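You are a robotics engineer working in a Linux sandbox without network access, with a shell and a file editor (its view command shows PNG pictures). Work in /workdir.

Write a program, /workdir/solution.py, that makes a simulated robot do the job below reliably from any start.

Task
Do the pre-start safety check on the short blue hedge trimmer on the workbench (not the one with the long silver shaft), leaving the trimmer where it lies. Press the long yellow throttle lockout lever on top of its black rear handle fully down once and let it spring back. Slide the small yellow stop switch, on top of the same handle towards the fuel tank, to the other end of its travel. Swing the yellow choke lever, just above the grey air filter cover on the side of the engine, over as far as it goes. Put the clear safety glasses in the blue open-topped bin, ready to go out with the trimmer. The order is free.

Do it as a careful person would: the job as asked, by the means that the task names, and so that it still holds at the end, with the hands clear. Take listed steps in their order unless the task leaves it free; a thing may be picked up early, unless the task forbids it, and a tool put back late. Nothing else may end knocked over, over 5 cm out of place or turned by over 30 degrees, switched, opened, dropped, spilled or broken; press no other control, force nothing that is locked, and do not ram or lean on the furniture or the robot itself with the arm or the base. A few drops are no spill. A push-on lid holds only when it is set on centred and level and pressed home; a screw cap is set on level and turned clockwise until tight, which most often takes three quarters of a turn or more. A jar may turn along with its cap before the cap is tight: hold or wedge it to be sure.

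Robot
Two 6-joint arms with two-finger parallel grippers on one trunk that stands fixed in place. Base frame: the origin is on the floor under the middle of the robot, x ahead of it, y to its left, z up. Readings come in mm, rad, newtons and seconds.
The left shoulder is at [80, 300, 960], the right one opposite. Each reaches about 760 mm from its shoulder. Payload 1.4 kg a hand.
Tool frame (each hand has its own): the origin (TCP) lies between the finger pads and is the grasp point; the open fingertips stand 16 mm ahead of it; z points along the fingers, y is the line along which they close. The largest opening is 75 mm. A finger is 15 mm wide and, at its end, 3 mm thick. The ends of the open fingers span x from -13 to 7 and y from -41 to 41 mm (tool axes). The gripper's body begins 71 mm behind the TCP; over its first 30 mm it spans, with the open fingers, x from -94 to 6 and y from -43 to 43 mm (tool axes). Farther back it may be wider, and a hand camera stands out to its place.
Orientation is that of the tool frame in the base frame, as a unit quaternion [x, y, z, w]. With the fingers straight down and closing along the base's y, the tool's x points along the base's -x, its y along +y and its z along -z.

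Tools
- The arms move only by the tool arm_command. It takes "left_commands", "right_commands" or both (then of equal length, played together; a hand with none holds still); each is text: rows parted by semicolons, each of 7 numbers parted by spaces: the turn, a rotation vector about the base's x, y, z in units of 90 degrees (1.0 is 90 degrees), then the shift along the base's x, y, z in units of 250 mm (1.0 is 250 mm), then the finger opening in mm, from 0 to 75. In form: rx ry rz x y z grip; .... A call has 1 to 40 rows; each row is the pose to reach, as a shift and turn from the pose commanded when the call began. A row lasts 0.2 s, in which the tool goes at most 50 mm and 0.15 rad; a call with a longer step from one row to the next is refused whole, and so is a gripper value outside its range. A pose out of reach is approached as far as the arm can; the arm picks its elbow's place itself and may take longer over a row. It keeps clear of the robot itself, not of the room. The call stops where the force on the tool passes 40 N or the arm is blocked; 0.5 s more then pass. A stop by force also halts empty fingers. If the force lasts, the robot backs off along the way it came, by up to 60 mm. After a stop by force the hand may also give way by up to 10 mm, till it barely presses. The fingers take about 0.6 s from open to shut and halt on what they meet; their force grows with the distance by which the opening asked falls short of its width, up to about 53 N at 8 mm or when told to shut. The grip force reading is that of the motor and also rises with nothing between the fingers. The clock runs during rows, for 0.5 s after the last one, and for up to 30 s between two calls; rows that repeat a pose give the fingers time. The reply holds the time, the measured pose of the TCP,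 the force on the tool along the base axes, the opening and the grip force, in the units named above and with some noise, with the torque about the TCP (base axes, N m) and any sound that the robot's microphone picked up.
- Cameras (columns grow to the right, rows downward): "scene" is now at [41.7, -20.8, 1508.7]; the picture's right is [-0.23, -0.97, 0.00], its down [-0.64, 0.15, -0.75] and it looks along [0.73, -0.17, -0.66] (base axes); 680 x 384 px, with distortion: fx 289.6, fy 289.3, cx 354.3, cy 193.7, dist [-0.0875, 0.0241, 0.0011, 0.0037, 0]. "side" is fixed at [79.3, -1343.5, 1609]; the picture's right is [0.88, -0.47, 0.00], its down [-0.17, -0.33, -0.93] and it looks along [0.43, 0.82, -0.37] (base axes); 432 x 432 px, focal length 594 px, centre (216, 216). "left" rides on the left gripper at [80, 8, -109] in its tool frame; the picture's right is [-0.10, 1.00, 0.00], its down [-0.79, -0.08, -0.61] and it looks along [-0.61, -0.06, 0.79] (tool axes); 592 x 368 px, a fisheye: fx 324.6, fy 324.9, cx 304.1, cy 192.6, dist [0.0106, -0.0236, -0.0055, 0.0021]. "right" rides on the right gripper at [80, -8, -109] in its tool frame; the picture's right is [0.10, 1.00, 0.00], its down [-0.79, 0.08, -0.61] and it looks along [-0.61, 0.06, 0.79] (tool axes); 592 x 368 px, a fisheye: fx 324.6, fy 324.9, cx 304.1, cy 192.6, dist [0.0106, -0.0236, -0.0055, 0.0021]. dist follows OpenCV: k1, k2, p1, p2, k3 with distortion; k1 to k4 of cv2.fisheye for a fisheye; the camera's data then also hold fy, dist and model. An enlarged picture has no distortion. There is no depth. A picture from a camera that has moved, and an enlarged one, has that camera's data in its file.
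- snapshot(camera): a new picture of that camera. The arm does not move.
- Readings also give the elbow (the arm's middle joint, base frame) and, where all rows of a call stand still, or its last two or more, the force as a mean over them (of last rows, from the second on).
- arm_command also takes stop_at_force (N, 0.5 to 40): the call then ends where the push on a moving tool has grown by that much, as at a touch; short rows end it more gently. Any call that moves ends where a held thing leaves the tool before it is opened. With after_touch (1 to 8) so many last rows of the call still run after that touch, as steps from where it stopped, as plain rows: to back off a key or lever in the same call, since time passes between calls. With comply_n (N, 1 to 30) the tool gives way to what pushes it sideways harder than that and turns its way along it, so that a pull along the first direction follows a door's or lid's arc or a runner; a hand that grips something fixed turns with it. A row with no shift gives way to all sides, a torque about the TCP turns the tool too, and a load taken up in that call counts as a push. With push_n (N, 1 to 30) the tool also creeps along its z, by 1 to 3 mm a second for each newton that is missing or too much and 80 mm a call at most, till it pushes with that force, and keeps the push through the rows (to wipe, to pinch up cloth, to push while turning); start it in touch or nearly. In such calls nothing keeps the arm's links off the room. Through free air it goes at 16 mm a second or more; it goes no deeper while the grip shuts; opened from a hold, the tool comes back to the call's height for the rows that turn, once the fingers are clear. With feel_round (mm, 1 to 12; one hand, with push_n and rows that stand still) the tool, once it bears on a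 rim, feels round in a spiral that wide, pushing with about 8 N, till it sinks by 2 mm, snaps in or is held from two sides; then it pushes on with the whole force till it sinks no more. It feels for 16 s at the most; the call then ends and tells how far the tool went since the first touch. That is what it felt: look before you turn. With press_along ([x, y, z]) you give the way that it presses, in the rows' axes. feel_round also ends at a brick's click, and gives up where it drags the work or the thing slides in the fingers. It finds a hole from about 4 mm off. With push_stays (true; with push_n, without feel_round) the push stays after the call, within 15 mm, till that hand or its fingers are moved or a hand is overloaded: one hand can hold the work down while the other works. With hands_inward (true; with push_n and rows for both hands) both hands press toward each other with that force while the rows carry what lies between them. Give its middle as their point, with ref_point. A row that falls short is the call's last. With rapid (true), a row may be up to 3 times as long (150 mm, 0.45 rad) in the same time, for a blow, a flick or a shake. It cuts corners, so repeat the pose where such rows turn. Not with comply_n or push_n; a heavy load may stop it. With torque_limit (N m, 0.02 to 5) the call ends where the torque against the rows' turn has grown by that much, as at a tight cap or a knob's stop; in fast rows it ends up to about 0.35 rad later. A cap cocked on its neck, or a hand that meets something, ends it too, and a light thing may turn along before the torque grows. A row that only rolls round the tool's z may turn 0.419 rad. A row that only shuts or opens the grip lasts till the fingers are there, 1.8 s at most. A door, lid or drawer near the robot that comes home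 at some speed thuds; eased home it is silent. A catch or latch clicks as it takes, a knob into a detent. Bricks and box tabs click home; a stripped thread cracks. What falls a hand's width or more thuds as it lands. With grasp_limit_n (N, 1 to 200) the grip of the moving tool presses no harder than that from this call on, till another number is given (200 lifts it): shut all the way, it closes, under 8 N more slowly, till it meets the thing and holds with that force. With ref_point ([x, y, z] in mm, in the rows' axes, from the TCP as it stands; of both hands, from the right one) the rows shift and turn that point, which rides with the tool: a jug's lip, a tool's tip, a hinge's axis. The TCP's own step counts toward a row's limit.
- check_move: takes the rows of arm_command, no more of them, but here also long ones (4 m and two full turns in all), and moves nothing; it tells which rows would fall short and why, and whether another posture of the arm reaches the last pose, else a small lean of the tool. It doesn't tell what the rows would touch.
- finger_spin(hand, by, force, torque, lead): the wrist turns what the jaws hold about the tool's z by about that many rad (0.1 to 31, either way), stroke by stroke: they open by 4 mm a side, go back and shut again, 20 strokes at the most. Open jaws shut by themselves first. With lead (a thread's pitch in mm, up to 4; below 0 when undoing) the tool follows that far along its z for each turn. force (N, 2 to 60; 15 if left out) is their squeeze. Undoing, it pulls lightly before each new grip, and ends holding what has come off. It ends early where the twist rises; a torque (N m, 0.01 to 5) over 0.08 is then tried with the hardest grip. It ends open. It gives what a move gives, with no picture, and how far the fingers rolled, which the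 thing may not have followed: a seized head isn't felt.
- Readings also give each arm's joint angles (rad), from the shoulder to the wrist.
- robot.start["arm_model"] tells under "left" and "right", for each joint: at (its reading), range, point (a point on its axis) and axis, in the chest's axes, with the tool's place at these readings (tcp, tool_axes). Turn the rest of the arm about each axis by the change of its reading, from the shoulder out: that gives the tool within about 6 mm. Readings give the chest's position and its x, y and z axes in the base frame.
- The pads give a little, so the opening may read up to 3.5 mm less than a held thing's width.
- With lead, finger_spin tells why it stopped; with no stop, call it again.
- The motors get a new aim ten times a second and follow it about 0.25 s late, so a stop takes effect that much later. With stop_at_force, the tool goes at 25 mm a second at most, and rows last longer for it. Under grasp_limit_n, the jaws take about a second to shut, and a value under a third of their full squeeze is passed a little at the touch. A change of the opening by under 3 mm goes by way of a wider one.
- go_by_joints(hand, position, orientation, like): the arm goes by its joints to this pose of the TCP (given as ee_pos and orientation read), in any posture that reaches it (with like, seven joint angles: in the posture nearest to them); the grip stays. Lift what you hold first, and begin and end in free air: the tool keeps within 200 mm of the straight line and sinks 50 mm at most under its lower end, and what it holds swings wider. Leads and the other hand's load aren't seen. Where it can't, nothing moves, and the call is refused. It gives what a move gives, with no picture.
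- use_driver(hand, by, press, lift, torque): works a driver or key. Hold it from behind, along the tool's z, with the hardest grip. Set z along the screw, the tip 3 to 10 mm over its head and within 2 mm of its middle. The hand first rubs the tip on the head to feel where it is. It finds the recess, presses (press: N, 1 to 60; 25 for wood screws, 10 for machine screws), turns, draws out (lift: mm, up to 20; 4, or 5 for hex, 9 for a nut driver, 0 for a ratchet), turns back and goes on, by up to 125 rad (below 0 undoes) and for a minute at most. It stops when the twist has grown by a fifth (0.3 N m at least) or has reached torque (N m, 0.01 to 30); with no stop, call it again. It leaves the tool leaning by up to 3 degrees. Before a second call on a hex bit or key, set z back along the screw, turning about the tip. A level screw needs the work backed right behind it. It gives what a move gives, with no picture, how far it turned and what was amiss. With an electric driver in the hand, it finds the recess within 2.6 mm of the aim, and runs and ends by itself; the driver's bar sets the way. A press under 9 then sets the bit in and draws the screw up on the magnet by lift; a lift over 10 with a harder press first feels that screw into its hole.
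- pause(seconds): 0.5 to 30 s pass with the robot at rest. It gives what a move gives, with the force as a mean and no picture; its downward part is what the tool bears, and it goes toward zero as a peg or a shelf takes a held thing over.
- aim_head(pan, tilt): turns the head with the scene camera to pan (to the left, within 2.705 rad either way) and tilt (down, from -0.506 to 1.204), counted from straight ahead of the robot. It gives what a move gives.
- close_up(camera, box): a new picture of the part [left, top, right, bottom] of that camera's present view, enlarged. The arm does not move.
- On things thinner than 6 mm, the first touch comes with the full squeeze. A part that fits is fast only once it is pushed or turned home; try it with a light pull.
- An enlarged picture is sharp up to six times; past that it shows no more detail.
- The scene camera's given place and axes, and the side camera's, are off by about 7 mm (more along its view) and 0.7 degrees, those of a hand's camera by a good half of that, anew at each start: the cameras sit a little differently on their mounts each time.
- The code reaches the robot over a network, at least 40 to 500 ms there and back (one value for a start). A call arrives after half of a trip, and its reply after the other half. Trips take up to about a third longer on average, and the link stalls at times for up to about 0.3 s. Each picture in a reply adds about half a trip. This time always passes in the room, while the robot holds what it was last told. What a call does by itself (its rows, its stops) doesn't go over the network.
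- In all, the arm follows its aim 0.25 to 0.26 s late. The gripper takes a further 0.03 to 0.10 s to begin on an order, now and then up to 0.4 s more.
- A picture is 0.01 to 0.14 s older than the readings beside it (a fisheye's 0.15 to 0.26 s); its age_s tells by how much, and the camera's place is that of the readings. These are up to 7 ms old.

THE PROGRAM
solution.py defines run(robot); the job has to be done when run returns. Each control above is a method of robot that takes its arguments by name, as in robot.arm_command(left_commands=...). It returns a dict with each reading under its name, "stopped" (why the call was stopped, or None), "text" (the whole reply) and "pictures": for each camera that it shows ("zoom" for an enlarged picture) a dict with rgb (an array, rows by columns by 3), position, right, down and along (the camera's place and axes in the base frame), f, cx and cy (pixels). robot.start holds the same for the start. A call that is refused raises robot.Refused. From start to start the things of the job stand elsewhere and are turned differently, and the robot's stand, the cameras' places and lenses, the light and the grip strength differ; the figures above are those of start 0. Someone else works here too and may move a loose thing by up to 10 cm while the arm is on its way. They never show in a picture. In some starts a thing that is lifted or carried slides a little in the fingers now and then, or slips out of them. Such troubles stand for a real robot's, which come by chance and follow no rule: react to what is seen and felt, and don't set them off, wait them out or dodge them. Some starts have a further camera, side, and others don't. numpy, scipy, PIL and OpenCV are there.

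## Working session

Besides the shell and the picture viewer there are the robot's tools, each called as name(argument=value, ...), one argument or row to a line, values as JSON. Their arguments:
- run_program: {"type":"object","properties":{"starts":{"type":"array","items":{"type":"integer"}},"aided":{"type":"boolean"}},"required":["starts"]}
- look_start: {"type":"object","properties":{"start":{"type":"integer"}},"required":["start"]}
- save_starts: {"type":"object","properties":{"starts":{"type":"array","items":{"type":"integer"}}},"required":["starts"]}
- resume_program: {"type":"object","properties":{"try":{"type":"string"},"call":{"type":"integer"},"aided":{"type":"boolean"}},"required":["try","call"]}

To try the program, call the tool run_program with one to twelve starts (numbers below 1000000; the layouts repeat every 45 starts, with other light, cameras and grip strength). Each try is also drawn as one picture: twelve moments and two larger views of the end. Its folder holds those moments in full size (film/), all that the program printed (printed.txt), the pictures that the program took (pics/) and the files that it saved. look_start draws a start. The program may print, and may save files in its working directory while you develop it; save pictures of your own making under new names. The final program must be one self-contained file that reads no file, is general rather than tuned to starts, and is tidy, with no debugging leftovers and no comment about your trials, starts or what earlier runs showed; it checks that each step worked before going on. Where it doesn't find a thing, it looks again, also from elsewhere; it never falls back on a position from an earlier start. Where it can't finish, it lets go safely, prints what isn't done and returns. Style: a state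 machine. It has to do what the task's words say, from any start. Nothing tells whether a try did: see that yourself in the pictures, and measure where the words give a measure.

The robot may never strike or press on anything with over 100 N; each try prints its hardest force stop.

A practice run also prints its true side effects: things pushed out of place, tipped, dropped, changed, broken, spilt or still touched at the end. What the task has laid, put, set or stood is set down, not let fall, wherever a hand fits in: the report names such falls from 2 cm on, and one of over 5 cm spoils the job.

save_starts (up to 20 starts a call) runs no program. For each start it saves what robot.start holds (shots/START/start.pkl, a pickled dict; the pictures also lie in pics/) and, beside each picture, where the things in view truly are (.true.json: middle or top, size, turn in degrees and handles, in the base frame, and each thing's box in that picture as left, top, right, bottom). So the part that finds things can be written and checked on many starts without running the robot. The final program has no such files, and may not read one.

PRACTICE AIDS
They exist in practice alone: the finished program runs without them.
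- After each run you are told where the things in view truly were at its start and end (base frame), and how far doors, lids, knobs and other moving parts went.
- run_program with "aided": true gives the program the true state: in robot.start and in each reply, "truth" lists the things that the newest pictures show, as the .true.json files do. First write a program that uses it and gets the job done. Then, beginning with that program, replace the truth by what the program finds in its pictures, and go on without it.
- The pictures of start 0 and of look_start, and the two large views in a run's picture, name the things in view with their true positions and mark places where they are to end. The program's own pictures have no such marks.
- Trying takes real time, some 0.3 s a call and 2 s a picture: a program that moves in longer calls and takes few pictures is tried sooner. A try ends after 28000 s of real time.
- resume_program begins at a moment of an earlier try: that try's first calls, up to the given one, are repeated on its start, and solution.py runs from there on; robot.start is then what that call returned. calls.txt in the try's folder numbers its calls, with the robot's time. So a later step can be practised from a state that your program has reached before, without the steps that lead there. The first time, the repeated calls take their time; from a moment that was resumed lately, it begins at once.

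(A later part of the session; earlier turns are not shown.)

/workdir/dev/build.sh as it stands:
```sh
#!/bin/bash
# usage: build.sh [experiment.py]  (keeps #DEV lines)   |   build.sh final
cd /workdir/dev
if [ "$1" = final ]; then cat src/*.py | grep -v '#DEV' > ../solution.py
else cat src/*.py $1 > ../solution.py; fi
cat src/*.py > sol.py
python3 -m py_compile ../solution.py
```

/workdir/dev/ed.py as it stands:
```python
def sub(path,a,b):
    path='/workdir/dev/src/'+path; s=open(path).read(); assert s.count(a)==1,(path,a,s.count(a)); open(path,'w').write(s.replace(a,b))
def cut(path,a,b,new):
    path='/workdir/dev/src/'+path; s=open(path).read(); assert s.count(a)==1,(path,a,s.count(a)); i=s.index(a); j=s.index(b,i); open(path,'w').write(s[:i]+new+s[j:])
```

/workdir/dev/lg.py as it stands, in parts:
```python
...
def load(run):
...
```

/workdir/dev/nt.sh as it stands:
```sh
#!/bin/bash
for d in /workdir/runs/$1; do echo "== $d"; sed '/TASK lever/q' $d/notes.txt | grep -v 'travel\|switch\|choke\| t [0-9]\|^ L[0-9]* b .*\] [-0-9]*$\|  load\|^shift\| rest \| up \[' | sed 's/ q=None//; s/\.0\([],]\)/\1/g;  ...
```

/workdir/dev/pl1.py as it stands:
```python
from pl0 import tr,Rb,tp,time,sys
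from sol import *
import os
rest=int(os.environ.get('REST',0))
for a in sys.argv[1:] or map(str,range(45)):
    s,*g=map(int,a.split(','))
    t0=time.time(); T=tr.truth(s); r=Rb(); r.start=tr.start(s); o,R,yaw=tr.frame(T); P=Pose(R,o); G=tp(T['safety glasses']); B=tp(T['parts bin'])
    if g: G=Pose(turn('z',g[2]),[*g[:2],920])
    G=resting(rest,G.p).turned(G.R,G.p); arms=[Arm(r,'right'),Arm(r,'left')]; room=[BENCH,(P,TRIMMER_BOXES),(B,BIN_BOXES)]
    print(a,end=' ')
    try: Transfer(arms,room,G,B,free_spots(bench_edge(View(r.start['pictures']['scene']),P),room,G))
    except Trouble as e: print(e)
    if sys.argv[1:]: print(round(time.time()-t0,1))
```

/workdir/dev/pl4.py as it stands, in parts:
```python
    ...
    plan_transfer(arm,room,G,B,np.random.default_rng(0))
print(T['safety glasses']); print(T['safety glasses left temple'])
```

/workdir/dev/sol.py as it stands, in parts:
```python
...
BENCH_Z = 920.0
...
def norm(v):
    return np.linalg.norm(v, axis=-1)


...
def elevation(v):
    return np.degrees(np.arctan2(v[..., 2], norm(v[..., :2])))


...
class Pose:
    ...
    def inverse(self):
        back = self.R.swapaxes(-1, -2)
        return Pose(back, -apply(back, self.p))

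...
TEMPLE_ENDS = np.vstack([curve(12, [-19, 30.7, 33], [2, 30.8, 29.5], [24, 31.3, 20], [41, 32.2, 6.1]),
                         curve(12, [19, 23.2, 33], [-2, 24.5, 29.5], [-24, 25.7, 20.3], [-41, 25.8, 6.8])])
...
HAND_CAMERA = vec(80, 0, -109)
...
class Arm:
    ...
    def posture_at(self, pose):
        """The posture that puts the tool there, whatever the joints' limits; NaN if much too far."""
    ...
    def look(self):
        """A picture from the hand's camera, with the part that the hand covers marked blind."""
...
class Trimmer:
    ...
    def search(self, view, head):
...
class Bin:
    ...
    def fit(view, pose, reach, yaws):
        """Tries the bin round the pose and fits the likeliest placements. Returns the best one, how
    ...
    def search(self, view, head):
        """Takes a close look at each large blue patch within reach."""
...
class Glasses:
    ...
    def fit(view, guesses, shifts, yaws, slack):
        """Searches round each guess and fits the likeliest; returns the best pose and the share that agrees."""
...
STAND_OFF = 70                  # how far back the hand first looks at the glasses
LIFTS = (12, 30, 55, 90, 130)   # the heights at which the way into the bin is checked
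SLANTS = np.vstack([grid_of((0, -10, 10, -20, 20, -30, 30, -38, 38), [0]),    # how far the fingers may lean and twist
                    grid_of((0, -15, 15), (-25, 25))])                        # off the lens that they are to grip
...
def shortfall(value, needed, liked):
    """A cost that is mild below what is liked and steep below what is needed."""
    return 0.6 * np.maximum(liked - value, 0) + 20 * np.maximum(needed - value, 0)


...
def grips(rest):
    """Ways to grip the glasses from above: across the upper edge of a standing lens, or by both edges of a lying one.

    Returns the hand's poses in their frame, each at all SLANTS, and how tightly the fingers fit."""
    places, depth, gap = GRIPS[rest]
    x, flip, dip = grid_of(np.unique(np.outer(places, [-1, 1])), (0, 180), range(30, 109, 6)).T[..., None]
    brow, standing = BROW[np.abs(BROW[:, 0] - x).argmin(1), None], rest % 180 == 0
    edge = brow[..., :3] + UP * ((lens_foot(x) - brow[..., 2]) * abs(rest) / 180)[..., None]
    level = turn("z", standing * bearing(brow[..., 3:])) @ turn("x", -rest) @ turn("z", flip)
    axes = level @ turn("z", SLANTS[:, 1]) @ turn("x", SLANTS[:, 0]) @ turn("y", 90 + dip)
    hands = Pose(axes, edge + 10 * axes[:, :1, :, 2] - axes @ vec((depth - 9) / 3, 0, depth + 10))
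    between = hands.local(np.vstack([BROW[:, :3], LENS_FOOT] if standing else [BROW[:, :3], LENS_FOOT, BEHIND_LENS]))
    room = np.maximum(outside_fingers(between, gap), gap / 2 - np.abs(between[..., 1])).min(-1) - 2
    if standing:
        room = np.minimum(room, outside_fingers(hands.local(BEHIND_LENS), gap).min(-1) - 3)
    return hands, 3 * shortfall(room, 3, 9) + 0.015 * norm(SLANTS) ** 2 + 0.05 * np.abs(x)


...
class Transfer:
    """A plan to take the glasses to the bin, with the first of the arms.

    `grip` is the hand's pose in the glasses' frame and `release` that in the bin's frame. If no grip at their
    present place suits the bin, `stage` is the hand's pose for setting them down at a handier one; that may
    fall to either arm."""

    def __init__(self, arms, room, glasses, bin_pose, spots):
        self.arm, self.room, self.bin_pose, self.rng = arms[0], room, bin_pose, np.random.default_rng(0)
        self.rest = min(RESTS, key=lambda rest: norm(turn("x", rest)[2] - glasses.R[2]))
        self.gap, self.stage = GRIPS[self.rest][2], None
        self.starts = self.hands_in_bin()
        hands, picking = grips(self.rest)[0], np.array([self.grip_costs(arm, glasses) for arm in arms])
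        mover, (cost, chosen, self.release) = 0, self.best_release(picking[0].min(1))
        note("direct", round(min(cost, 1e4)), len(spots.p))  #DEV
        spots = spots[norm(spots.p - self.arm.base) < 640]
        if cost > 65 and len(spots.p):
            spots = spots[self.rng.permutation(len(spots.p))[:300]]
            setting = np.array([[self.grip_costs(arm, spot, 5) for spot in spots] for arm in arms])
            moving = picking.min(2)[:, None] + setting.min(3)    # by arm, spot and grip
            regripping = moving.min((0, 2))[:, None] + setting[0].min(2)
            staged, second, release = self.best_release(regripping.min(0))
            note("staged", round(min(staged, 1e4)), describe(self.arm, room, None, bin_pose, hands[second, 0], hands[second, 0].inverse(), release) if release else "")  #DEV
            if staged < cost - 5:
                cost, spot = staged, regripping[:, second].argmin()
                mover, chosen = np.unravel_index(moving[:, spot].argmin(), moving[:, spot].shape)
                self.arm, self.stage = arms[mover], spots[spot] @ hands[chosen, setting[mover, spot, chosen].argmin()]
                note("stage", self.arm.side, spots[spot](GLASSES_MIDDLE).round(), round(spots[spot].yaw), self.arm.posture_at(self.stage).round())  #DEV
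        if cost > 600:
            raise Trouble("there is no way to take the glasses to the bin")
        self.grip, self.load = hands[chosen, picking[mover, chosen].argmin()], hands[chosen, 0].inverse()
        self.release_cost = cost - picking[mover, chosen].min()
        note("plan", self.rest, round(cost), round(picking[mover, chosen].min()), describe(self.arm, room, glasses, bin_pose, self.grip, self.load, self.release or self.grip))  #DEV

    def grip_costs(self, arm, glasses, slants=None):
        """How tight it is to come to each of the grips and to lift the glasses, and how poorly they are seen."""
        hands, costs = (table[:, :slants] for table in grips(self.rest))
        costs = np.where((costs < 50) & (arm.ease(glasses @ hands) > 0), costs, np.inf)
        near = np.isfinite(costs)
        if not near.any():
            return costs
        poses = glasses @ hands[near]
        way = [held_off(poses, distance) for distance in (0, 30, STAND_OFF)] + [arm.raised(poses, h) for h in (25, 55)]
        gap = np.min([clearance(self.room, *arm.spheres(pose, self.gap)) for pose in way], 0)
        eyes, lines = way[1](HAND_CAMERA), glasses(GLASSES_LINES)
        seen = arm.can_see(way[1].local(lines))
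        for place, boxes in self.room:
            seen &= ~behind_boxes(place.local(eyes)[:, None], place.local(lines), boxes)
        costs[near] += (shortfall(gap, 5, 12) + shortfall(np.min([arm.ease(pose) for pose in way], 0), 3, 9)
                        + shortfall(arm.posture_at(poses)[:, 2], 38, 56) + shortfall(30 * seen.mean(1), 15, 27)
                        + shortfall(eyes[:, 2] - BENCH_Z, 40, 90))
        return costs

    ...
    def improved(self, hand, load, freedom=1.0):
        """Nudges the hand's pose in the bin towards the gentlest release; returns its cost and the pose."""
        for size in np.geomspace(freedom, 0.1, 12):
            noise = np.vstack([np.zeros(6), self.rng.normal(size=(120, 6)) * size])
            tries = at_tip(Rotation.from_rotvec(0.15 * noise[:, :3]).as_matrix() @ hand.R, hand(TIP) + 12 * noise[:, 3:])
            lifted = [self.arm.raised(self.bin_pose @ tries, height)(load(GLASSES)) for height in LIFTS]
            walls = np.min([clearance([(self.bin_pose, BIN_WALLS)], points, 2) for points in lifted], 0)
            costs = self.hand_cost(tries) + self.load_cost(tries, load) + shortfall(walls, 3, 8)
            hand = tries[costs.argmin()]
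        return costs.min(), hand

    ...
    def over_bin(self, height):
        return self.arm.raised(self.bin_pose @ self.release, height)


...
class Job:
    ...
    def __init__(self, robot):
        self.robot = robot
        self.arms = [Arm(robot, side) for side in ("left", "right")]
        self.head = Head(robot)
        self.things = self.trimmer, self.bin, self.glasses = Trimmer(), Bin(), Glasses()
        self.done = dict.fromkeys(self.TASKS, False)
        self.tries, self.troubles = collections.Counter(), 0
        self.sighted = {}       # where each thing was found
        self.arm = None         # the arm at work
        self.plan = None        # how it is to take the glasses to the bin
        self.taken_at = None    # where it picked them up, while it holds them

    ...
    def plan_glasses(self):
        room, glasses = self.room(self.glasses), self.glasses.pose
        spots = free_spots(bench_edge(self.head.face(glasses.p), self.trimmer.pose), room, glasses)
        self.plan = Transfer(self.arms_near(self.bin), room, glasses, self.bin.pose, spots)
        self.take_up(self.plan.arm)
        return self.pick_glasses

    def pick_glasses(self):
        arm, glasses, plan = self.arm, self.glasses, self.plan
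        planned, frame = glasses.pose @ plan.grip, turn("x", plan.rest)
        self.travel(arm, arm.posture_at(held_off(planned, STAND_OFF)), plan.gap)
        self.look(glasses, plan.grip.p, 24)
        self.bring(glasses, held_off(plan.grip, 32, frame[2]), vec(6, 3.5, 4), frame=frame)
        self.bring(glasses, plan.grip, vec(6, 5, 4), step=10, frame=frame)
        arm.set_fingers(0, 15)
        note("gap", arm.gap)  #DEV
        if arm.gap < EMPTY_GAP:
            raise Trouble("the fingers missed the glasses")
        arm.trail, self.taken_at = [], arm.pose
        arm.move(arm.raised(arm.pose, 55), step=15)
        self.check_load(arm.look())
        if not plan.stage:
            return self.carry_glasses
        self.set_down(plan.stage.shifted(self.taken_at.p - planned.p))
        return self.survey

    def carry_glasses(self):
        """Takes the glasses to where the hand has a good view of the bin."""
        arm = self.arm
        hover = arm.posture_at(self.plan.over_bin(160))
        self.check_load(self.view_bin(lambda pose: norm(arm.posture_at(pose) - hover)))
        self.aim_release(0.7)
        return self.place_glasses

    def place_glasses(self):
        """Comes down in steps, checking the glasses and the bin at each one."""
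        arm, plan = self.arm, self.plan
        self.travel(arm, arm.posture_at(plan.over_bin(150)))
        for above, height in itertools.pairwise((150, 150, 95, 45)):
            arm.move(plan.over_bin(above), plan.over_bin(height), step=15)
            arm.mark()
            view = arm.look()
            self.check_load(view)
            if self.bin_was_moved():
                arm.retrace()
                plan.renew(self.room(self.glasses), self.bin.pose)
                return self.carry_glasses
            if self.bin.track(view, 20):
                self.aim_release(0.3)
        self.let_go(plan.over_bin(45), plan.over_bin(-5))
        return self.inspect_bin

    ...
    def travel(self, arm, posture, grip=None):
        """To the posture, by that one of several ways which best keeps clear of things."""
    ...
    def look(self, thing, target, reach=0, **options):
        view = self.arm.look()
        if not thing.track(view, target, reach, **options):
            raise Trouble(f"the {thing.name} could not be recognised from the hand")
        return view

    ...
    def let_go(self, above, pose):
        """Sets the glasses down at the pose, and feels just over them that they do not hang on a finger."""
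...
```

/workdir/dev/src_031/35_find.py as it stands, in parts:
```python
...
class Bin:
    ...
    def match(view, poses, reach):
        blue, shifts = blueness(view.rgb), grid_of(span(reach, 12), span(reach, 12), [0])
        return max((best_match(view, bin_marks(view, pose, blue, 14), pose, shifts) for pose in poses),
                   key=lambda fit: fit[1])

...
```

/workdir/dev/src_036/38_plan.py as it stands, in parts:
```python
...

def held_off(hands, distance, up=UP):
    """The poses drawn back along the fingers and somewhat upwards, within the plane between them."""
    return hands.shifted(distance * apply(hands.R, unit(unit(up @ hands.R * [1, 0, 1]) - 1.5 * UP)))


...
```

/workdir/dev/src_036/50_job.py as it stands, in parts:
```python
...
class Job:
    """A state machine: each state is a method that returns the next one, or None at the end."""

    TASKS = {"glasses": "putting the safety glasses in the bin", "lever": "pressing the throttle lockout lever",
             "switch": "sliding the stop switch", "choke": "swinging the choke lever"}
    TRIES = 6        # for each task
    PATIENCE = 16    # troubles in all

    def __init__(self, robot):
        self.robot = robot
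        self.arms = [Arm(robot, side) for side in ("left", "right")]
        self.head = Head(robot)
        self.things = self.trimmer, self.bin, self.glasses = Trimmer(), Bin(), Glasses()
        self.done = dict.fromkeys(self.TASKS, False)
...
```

View /workdir/dev/v.png

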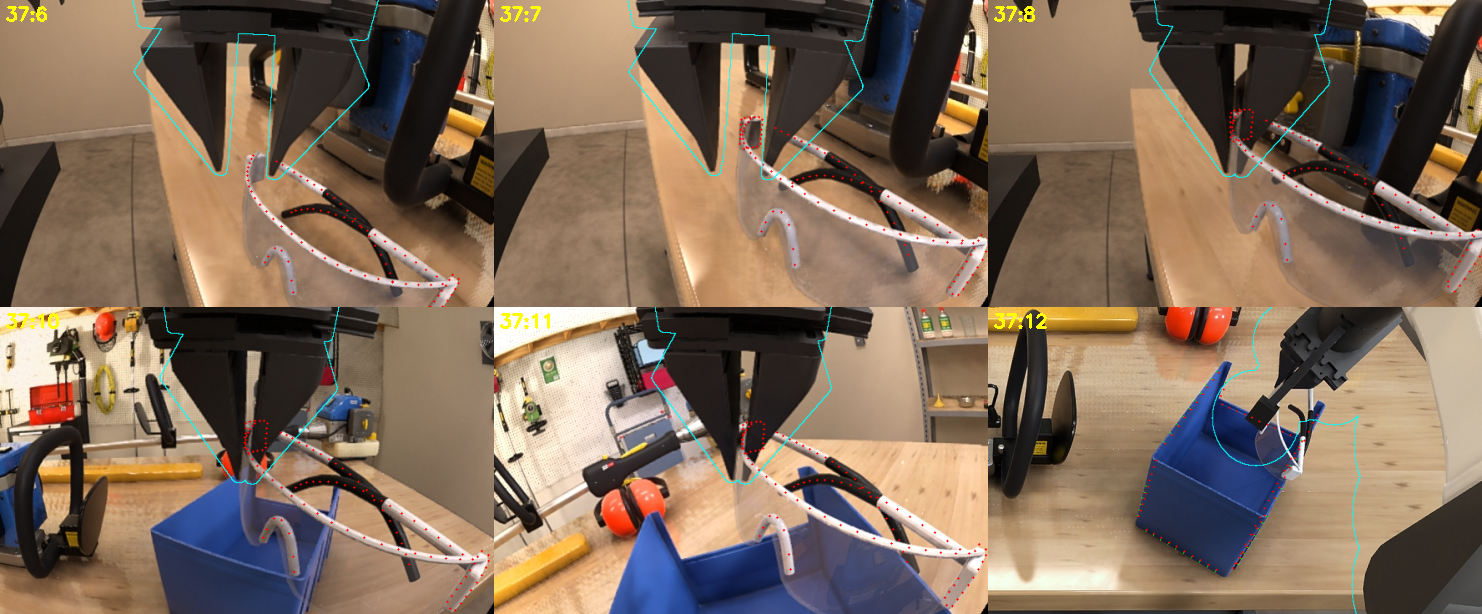

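```bash
cd /workdir/dev; cat ed.py; cat pl0.py | head -30; python3 - <<'E'
from ed import *
P='src/38_plan.py'; J='src/50_job.py'
import inspect
print(inspect.signature(sub))
E
```

```text
def sub(path,a,b):
    path='/workdir/dev/src/'+path; s=open(path).read(); assert s.count(a)==1,(path,a,s.count(a)); open(path,'w').write(s.replace(a,b))
def cut(path,a,b,new):
    path='/workdir/dev/src/'+path; s=open(path).read(); assert s.count(a)==1,(path,a,s.count(a)); i=s.index(a); j=s.index(b,i); open(path,'w').write(s[:i]+new+s[j:])
from sol import *
import truth as tr, time, sys
class Rb: pass
def tp(t): return Pose(turn('z',t['yaw']),[*t['centre'][:2],920])
def clearance(obst,centres,radii):
    return np.min([(box_distance(P.local(centres),B)-radii).min(-1) for P,B in obst],0)
def lens_grasps(xs=(0,30,45,54)):
    out=[]
    for x in sorted({*xs,*[-x for x in xs]}):
        k=np.argmin(np.abs(BROW[:,0]-x)); p,t=BROW[k,:3],BROW[k,3:]
        for flip in (0,180):
            for dip in (45,60,75,90,105,120,135):
                R=tool_axes(bearing(t)+flip,dip); out.append((Pose(R,vec(p[0],p[1],34)),(round(p[0]),flip,dip)))
    return out
rng=np.random.default_rng(0)
def hand_poses(arm,B,obst,N=60000):
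    az=bearing(B.p-arm.base)-B.yaw
    tips=rng.uniform([-62,-110,15],[62,105,130],(N,3)); 
    R=turn('z',az)@turn('y',rng.uniform(95,195,N))@turn('x',rng.uniform(-55,55,N))@turn('z',rng.uniform(-112,112,N))
    H=at_tip(R,tips); H=H[arm.ease(B@H)>6][:12000]
    c=clearance(obst,*arm.spheres(B@H,20)); return H[c>6],c[c>6]
if __name__=='__main__':
  for s in map(int,sys.argv[1:]) if sys.argv[1:] else range(45):
    t0=time.time(); T=tr.truth(s); r=Rb(); r.start=tr.start(s); o,R,yaw=tr.frame(T); P=Pose(R,o); G=tp(T['safety glasses']); B=tp(T['parts bin'])
    obst=[(P,TRIMMER_BOXES),(P,vec([-245,700,-1200,900,-40,0])),(B,BIN_BOXES)]; arm=Arm(r,'right')
    H,c=hand_poses(arm,B,obst); best=[]
    for g,tag in lens_grasps():
      for lean in (0,20,-20):
        gl=g.turned(rotation(np.radians(lean)*np.cross(UP,g.R[:,1])),g.p); pose=G@gl
        if arm.ease(pose)<6 or arm.ease(pose.backed(70))<0 or clearance(obst,*arm.spheres(pose,22))<8: continue
(path, a, b)
```

```bash
cd /workdir/dev; cat src/10_geom.py | sed -n 1,140p
```

```text
import collections
import contextlib
import functools
import itertools

import cv2
import numpy as np
from scipy.interpolate import CubicSpline
from scipy.spatial.transform import Rotation

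UP = np.array([0.0, 0.0, 1.0])
BENCH_Z = 920.0


class Trouble(Exception):
    """A step could not be carried out."""


# ---------------------------------------------------------------- geometry

def vec(*values):
    return np.array(values, float)


def norm(v):
    return np.linalg.norm(v, axis=-1)


def unit(v):
    return v / np.maximum(norm(v), 1e-9)[..., None]


def rotation(rotvec):
    return cv2.Rodrigues(np.asarray(rotvec, float))[0]


def rotvec_of(matrix):
    return Rotation.from_matrix(matrix).as_rotvec()


def turn(axis, degrees):
    """The matrix of a turn about an axis; a stack of them for an array of angles."""
    cross = np.cross(np.eye(3), np.eye(3)["xyz".index(axis)])
    angle = np.radians(degrees)[..., None, None]
    return np.eye(3) + np.sin(angle) * cross + (1 - np.cos(angle)) * (cross @ cross)


def apply(matrices, vectors):
    return np.einsum("...ij,...j->...i", matrices, vectors)


def orthonormal(matrix):
    u, _, vt = np.linalg.svd(np.asarray(matrix, float))
    return u @ vt


def bearing(v):
    return np.degrees(np.arctan2(v[..., 1], v[..., 0]))


def elevation(v):
    return np.degrees(np.arctan2(v[..., 2], norm(v[..., :2])))


def tool_axes(heading, dip, roll=0.0):
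    """Fingers pointing along `heading`, `dip` below level; at roll 0 the camera hangs below."""
    return turn("z", heading) @ turn("y", 90 + dip) @ turn("z", roll)


class Pose:
    """A rigid placement, or a stack of them; calling it takes points from its frame to the outer one."""

    def __init__(self, axes, origin):
        self.R = np.asarray(axes, float)
        self.p = np.asarray(origin, float)

    def __call__(self, points):
        points = np.asarray(points, float)
        return points @ self.R.swapaxes(-1, -2) + (self.p if points.ndim == 1 else self.p[..., None, :])

    def __matmul__(self, other):
        return Pose(self.R @ other.R, apply(self.R, other.p) + self.p)

    def __getitem__(self, index):
        return Pose(self.R[index], self.p[index])

    def local(self, points):
        return self.inverse()(points)

    def inverse(self):
        back = self.R.swapaxes(-1, -2)
        return Pose(back, -apply(back, self.p))

    def shifted(self, shift):
        return Pose(self.R, self.p + shift)

    def backed(self, distance):
        return self.shifted(-distance * self.R[..., 2])

    def turned(self, matrix, about):
        return Pose(matrix @ self.R, about + matrix @ (self.p - about))

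    @property
    def yaw(self):
        return bearing(self.R[:, 0])


def box_corners(centre, half, tilt=0.0):
    signs = np.array(list(itertools.product((-1, 1), repeat=3)))
    return signs * half @ turn("x", tilt).T + centre


def box_distance(points, boxes):
    """Signed distance from each point to the nearest of the boxes [x0, x1, y0, y1, z0, z1]."""
    nearest, coordinates = np.inf, np.moveaxis(points, -1, 0)
    for box in boxes:
        out = [np.maximum(low - c, c - high) for c, (low, high) in zip(coordinates, box.reshape(3, 2))]
        apart = np.sqrt(sum(np.maximum(o, 0) ** 2 for o in out))
        nearest = np.minimum(nearest, apart + np.minimum(np.maximum.reduce(out), 0))
    return nearest


def behind_boxes(eye, points, boxes):
    """Which of the points the boxes hide from the eye."""
    ray = (points - eye)[..., None, :] + 1e-9
    a, b = ((boxes[:, end::2] - eye[..., None, :]) / ray for end in (0, 1))
    enter, leave = np.minimum(a, b).max(-1), np.maximum(a, b).min(-1)
    return ((enter < leave) & (enter > 0) & (enter < 1)).any(-1)


# ---------------------------------------------------------------- pictures

class View:
    """A picture together with the camera that took it."""

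    def __init__(self, picture):
        self.rgb = np.asarray(picture["rgb"], np.float32)
        self.size = np.array(self.rgb.shape[1::-1])
        self.eye = np.array(picture["position"], float)
        self.axes = orthonormal([picture["right"], picture["down"], picture["along"]])
```

```bash
cd /workdir/dev; python3 pl1.py > /tmp/pl_before.txt 2>&1; python3 - <<'E'
from ed import *
P='38_plan.py'; J='50_job.py'
sub(J,"hover = arm.posture_at(self.plan.over_bin(160))","hover = arm.posture_at(self.plan.over_bin(HOVERS[0]))")
sub(J,"""        self.travel(arm, arm.posture_at(plan.over_bin(150)))
        for above, height in itertools.pairwise((150, 150, 95, 45)):""","""        self.travel(arm, arm.posture_at(plan.over_bin(HOVERS[0])))
        for above, height in zip(HOVERS[:1] + HOVERS, HOVERS):""")
sub(J,"self.let_go(plan.over_bin(45), plan.over_bin(-5))","self.let_go(plan.over_bin(HOVERS[-1]), plan.over_bin(-5))")
sub(P,"LIFTS = (12, 30, 55, 90, 130)   # the heights at which the way into the bin is checked\n",
"LIFTS = (12, 30, 55, 90, 130)   # the heights at which the way into the bin is checked for room\nHOVERS = (195, 145, 95, 45)     # and those at which the hand stops on it to look\n")
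sub(P,"shortfall(walls, 3, 8)","shortfall(walls, 4, 14)")
sub(P,"""    return hands, 3 * shortfall(room, 3, 9) + 0.015 * norm(SLANTS) ** 2 + 0.05 * np.abs(x)""",
"""    pressed = -(hands @ hands[:, :1].inverse())(TEMPLE_ENDS[:, :3])[..., 2].min(-1) * (rest == 0)
    return hands, 3 * shortfall(room, 3, 9) + 0.015 * norm(SLANTS) ** 2 + 0.05 * np.abs(x) + 3 * np.maximum(pressed - 6, 0)""")
sub(P,"Returns the hand's poses in their frame, each at all SLANTS, and how tightly the fingers fit.",
"Returns the hand's poses in their frame, each at all SLANTS, and their costs: the fingers should have room, and\n    should not press the temples onto the bench as they turn the lens into line.")
sub(P,'''fall to either arm."""

    def __init__(self, arms, room, glasses, bin_pose, spots):
''','''fall to either arm. Poses of the hand like those that were `tried` before are avoided."""

    def __init__(self, arms, room, glasses, bin_pose, spots, tried):
''')
sub(P,"self.bin_pose, self.rng = arms[0], room, bin_pose, np.random.default_rng(0)","self.bin_pose, self.tried = arms[0], room, bin_pose, tried\n        self.rng = np.random.default_rng(len(tried))")
sub(P,"""+ shortfall(eyes[:, 2] - BENCH_Z, 40, 90))""","""+ shortfall(eyes[:, 2] - BENCH_Z, 40, 90)
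                        + sum(40 * (norm(poses(HAND_CAMERA) - pose(HAND_CAMERA)) < 45) for pose in self.tried))""")
sub(J,"self.bin.pose, spots)\n","self.bin.pose, spots, self.grips_tried)\n")
sub(J,"        self.taken_at = None    # where it picked","        self.grips_tried = []   # the hand's poses for picking them up so far\n        self.taken_at = None    # where it picked")
sub(J,"""        self.look(glasses, plan.grip.p, 24)
""","""        self.grips_tried.append(planned)
        self.look(glasses, plan.grip.p, 24)
""")
E
sed -i "s/,P),room,G))/,P),room,G),[])/" pl1.py; ./build.sh; python3 - <<'E'
from sol import *
h,c=grips(0)
pr=-(h @ h[:, :1].inverse())(TEMPLE_ENDS[:, :3])[..., 2].min(-1)
print(SLANTS.T)
for i in (3,40,60,100,130,200): print(h.p[i,0].round(),pr[i].round())
E
python3 pl1.py > /tmp/pl_after.txt 2>&1; paste <(grep -o '^plan.*lean=[0-9]*\|fall=[-0-9]*' /tmp/pl_before.txt | paste - - | sed 's/fwd=[-0-9]*//') <(grep -o '^plan.*lean=[0-9]*\|fall=[-0-9]*' /tmp/pl_after.txt | paste - - | sed 's/fwd=[-0-9]*//') | head -0; python3 - <<'E'
import re
def rd(f):
    out={};cur=None
    for l in open(f):
        m=re.match(r'(\d+) edge',l)
        if m: cur=int(m[1]); out[cur]=''
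        if l.startswith('stage '): out[cur]+='S'+l.split()[1][0]+' '
        if l.startswith('plan'): out[cur]+=' '.join(l.split()[2:4])+' '+' '.join(re.findall(r'(?:x|lean|fall)=(-?\d+)',l))
    return out
a,b=rd('/tmp/pl_before.txt'),rd('/tmp/pl_after.txt')
print(' | '.join(f"{k}: {a[k]} > {b[k]}" for k in a if int(b[k].replace('Sr','').replace('Sl','').split()[0])>25))
E
```

```text
[[  0 -10  10 -20  20 -30  30 -38  38   0   0 -15 -15  15  15]
 [  0   0   0   0   0   0   0   0   0 -25  25 -25  25 -25  25]]
[-49.  -6.  34.] [ -7.   7. -13.  19. -20.  30. -27.  38. -32.  -7.  -7.  13.  13. -17.
 -17.]
[-45.  -8.  37.] [ -7.   6. -14.  17. -20.  27. -27.  34. -33.  -7.  -7.  11.  11. -17.
 -17.]
[-30. -15.  34.] [ -7.   4. -14.  14. -22.  22. -29.  28. -35.  -7.  -7.   9.   9. -18.
 -18.]
[-19. -18.  34.] [ -7. -15.   3. -23.  11. -31.  18. -38.  22.  -7.  -7. -19. -19.   7.
   7.]
[  1. -19.  34.] [ -7. -16.   1. -25.   9. -34.  15. -41.  19.  -7.  -7. -20. -20.   5.
   5.]
[ 39. -11.  34.] [ -7.   4. -14.  14. -22.  23. -30.  29. -36.  -7.  -7.   9.   9. -18.
 -18.]
1: 29 19 49 20 8 > 29 19 49 20 8 | 4: 25 14 46 20 10 > 26 14 46 20 9 | 6: 29 13 21 20 8 > 32 14 22 20 11 | 7: 24 24 -40 20 -0 > 48 47 17 30 1 | 13: 29 17 22 20 9 > 32 17 22 20 11 | 15: 36 7 -12 10 27 > 40 7 -12 10 29 | 23: 76 20 26 20 41 > Sr 75 5 -1 10 56 | 24: 53 15 -47 20 31 > 53 15 -47 20 31 | 28: 60 16 -48 10 30 > 61 14 46 20 35 | 29: 27 15 26 20 9 > 30 15 26 20 12 | 30: 40 10 27 20 19 > 58 25 27 20 19 | 31: 64 14 -47 10 37 > 64 14 -47 10 38 | 32: 32 11 -25 20 20 > 37 26 28 10 9 | 36: Sr 58 24 17 30 19 > Sr 80 18 -39 10 60 | 39: 26 17 33 20 3 > 31 17 33 20 5 | 44: Sr 95 20 49 20 47 > Sr 93 20 49 20 46
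```

```bash
cd /workdir/dev; cat > plc.py <<'E'
import re,sys
def rd(f):
    out={};cur=None
    for l in open(f):
        m=re.match(r'([\d,-]+) edge',l)
        if m: cur=m[1]; out[cur]=''; st=None; S=False
        if l.startswith('staged'): st=re.findall(r'fall=(-?\d+)',l)
        if l.startswith('stage '): out[cur]+='S'+l.split()[1][0]+' '; S=True
        if l.startswith('plan'):
            v=re.findall(r'(?:x|lean|fall)=(-?\d+)',l)
            out[cur]+='/'.join(l.split()[2:4])+f' x{v[0]} l{v[1]} f{st[0] if S else v[2]}'
        if 'no way' in l: out[cur]+='999/ none'
    return out
R=[rd(f) for f in sys.argv[2:]]
print(' | '.join(f"{k}: "+' > '.join(r[k] for r in R) for k in R[0] if int(re.search(r'(\d+)/',R[-1][k])[1])>int(sys.argv[1])))
E
sed -i 's/3 \* np.maximum(pressed - 6, 0)/4 * np.maximum(pressed - 14, 0)/' src/38_plan.py; ./build.sh;  python3 pl1.py > /tmp/pl_after2.txt 2>&1; python3 plc.py 28 /tmp/pl_before.txt /tmp/pl_after.txt /tmp/pl_after2.txt; grep -A4 '^36 ' /tmp/pl_after.txt /tmp/pl_after2.txt | cut -c1-200
```

```text
1: 29/19 x49 l20 f8 > 29/19 x49 l20 f8 > 29/19 x49 l20 f8 | 6: 29/13 x21 l20 f8 > 32/14 x22 l20 f11 > 32/14 x22 l20 f11 | 13: 29/17 x22 l20 f9 > 32/17 x22 l20 f11 > 32/17 x22 l20 f11 | 15: 36/7 x-12 l10 f27 > 40/7 x-12 l10 f29 > 36/7 x-12 l10 f28 | 23: 76/20 x26 l20 f41 > Sr 75/5 x-1 l10 f35 > 77/20 x26 l20 f42 | 24: 53/15 x-47 l20 f31 > 53/15 x-47 l20 f31 > 53/15 x-47 l20 f31 | 28: 60/16 x-48 l10 f30 > 61/14 x46 l20 f35 > 60/16 x-48 l10 f30 | 29: 27/15 x26 l20 f9 > 30/15 x26 l20 f12 > 30/15 x26 l20 f12 | 30: 40/10 x27 l20 f19 > 58/25 x27 l20 f19 > 43/10 x27 l20 f19 | 31: 64/14 x-47 l10 f37 > 64/14 x-47 l10 f38 > 64/14 x-47 l10 f38 | 32: 32/11 x-25 l20 f20 > 37/26 x28 l10 f9 > 33/11 x-25 l20 f20 | 36: Sr 58/24 x17 l30 f11 > Sr 80/18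 x-39 l10 f26 > Sr 61/26 x17 l30 f12 | 39: 26/17 x33 l20 f3 > 31/17 x33 l20 f5 > 31/17 x33 l20 f5 | 44: Sr 95/20 x49 l20 f30 > Sr 93/20 x49 l20 f30 > Sr 93/20 x49 l20 f30
/tmp/pl_after.txt:36 edge -208.0 0.21
/tmp/pl_after.txt-direct 99 791
/tmp/pl_after.txt-staged 80 x=-47 dip=75 fwd=34 lean=0 q=None -> fall=26 low=0 tilt=49 roll=7 clear=8 q=[0, 57, 38, 18, 10, 12]
/tmp/pl_after.txt-stage right [ 597. -200.  944.] -32 [21. 39. 63. 60. 39. 77.]
/tmp/pl_after.txt-plan 0 80 18 x=-39 dip=53 fwd=-15 lean=10 q=[24, 48, 49, 48, -27, -48] -> fall=60 low=44 tilt=43 roll=-19 clear=3 q=[8, 67, 30, 8, 57, -7]
--
/tmp/pl_after2.txt:36 edge -208.0 0.21
/tmp/pl_after2.txt-direct 82 791
/tmp/pl_after2.txt-staged 61 x=-18 dip=49 fwd=17 lean=0 q=None -> fall=12 low=0 tilt=22 roll=8 clear=11 q=[2, 63, 31, 25, 17, 18]
/tmp/pl_after2.txt-stage right [ 582. -230.  944.] -92 [12. 36. 66. 61. 32. 97.]
/tmp/pl_after2.txt-plan 0 61 26 x=17 dip=60 fwd=16 lean=30 q=[30, 50, 47, 49, -25, -81] -> fall=37 low=8 tilt=49 roll=-9 clear=3 q=[9, 66, 30, 16, 58, 9]
```

```bash
cd /workdir/dev; cat > tp.py <<'E'
from lg import *
for r in sys.argv[1:]:
    L=load(r.replace('_','_start')); out=[]; last=None
    for i,e in enumerate(L):
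        T={t['name']:t for t in e['truth'] or []}
        if 'safety glasses' in T and e['name']=='glasses':
            g=T['safety glasses']; up=np.array(e['pose'][0])[2]
            out.append(f"{i}:z{g['centre'][2]:.0f} t{g.get('tilt')} upy{np.degrees(np.arcsin(up[1])):.0f} "+'/'.join(f"{T[k]['now']:.0f}" if k in T else '-' for k in ('safety glasses left temple','safety glasses right temple')))
    print(r,' | '.join(out))
E
python3 tp.py 036_171 036_126 037_30
```

```text
036_171 2:z941 t0 upy-1 -/- | 3:z941 t0 upy-1 -/- | 4:z941 t0 upy-4 0/-0 | 5:z941 t0 upy-5 0/-0 | 6:z941 t0 upy-4 0/0 | 7:z983 t39 upy-42 37/0 | 10:z941 t0 upy-0 -/- | 11:z941 t0 upy-1 -/- | 12:z941 t0 upy2 36/0 | 13:z941 t0 upy4 36/0 | 14:z941 t0 upy4 36/0 | 15:z996 t16 upy18 36/0 | 17:z1086 t32 upy33 36/0 | 18:z1086 t48 upy1 36/0 | 21:z1035 t44 upy4 59/0
036_126 2:z941 t0 upy-0 -/- | 3:z941 t0 upy-0 -/- | 4:z941 t0 upy-5 0/-0 | 5:z941 t0 upy-5 0/-0 | 6:z941 t0 upy-5 0/-0 | 7:z941 t0 upy-5 0/0 | 8:z941 t0 upy-5 0/0 | 9:z986 t37 upy-37 14/0 | 12:z941 t0 upy-1 -/- | 13:z941 t0 upy-1 -/- | 14:z941 t0 upy2 12/-0 | 17:z941 t0 upy-1 -/- | 18:z941 t0 upy-1 -/- | 19:z941 t0 upy4 12/-0 | 20:z941 t0 upy5 12/-0 | 21:z941 t0 upy5 12/-0 | 22:z1000 t41 upy31 12/-0 | 26:z1043 t44 upy-32 12/0 | 27:z1092 t63 upy22 12/0 | 30:z1048 t61 upy24 12/-0 | 33:z1017 t55 upy23 12/-0
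037_30 2:z941 t0 upy-1 -/- | 3:z941 t0 upy-0 -/- | 4:z941 t0 upy-3 -0/0 | 5:z941 t0 upy-2 -0/0 | 6:z941 t0 upy-2 -0/0 | 7:z982 t24 upy-20 8/7 | 9:z1089 t18 upy8 8/7 | 10:z1094 t43 upy-6 8/7
```

```bash
cd /workdir/dev; python3 - <<'E'
from ed import *
P='38_plan.py'
cut(P,"    pressed = -(hands","\n\n\ndef held_off","""    tipped = -elevation((hands @ hands[:, :1].inverse()).R[..., 1]) * (rest == 0)
    return hands, 3 * shortfall(room, 3, 9) + 0.015 * norm(SLANTS) ** 2 + 0.05 * np.abs(x) + 4 * np.maximum(tipped - 20, 0)""")
sub(P,"should not press the temples onto the bench as they turn the lens into line.","should not tip the glasses far back as they shut, which would prise the temples open on the bench.")
E
./build.sh; python3 pl1.py 36 44 7 30 23 > /tmp/pl_3.txt 2>&1; cat /tmp/pl_3.txt | cut -c1-170
```

```text
36 edge -208.0 0.21
direct 248 791
staged 68 x=19 dip=54 fwd=-7 lean=0 q=None -> fall=15 low=1 tilt=27 roll=9 clear=3 q=[4, 64, 30, 27, 25, 24]
stage right [ 582. -230.  944.] 103 [ -2.  46.  51.  61. -35. -87.]
plan 0 68 17 x=-30 dip=56 fwd=-13 lean=20 q=[27, 47, 51, 47, -21, -59] -> fall=42 low=24 tilt=46 roll=-24 clear=-1 q=[10, 67, 28, 20, 61, -2]
15.6
44 edge -168.0 0.2
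direct 543 486
staged 93 x=45 dip=90 fwd=30 lean=0 q=None -> fall=30 low=1 tilt=56 roll=-10 clear=2 q=[-5, 56, 30, 38, 9, -6]
stage right [ 630. -202.  944.] -139 [  1.  34.  73.  41. -36. -73.]
plan 0 93 20 x=49 dip=57 fwd=-20 lean=20 q=[9, 46, 55, 34, -12, -41] -> fall=46 low=11 tilt=57 roll=46 clear=1 q=[-7, 54, 29, 52, -5, 82]
6.5
7 edge -216.0 0.2
direct 24 732
plan 0 24 24 x=-40 dip=58 fwd=-18 lean=20 q=[14, 36, 70, 35, -13, -47] -> fall=-0 low=2 tilt=5 roll=-4 clear=13 q=[-18, 51, 41, 57, -23, -39]
3.1
30 edge -224.0 0.22
direct 43 1234
plan 0 43 16 x=37 dip=69 fwd=28 lean=20 q=[28, 41, 58, 52, -11, -61] -> fall=20 low=2 tilt=31 roll=-12 clear=2 q=[-5, 57, 31, 39, -4, -18]
3.1
23 edge -220.0 0.19
direct 77 1138
staged 75 x=36 dip=79 fwd=27 lean=0 q=None -> fall=36 low=3 tilt=57 roll=-17 clear=3 q=[-10, 61, 30, 22, -3, -19]
plan 0 77 20 x=26 dip=73 fwd=22 lean=20 q=[24, 51, 40, 64, -9, -67] -> fall=42 low=12 tilt=51 roll=-14 clear=2 q=[-9, 61, 29, 22, 6, -13]
19.0
```

```bash
cd /workdir/dev; sed -i 's/TRIES = 6        # for each task/TRIES = 8        # for each task/' src/50_job.py; ./build.sh
```

```text
(no output)
```

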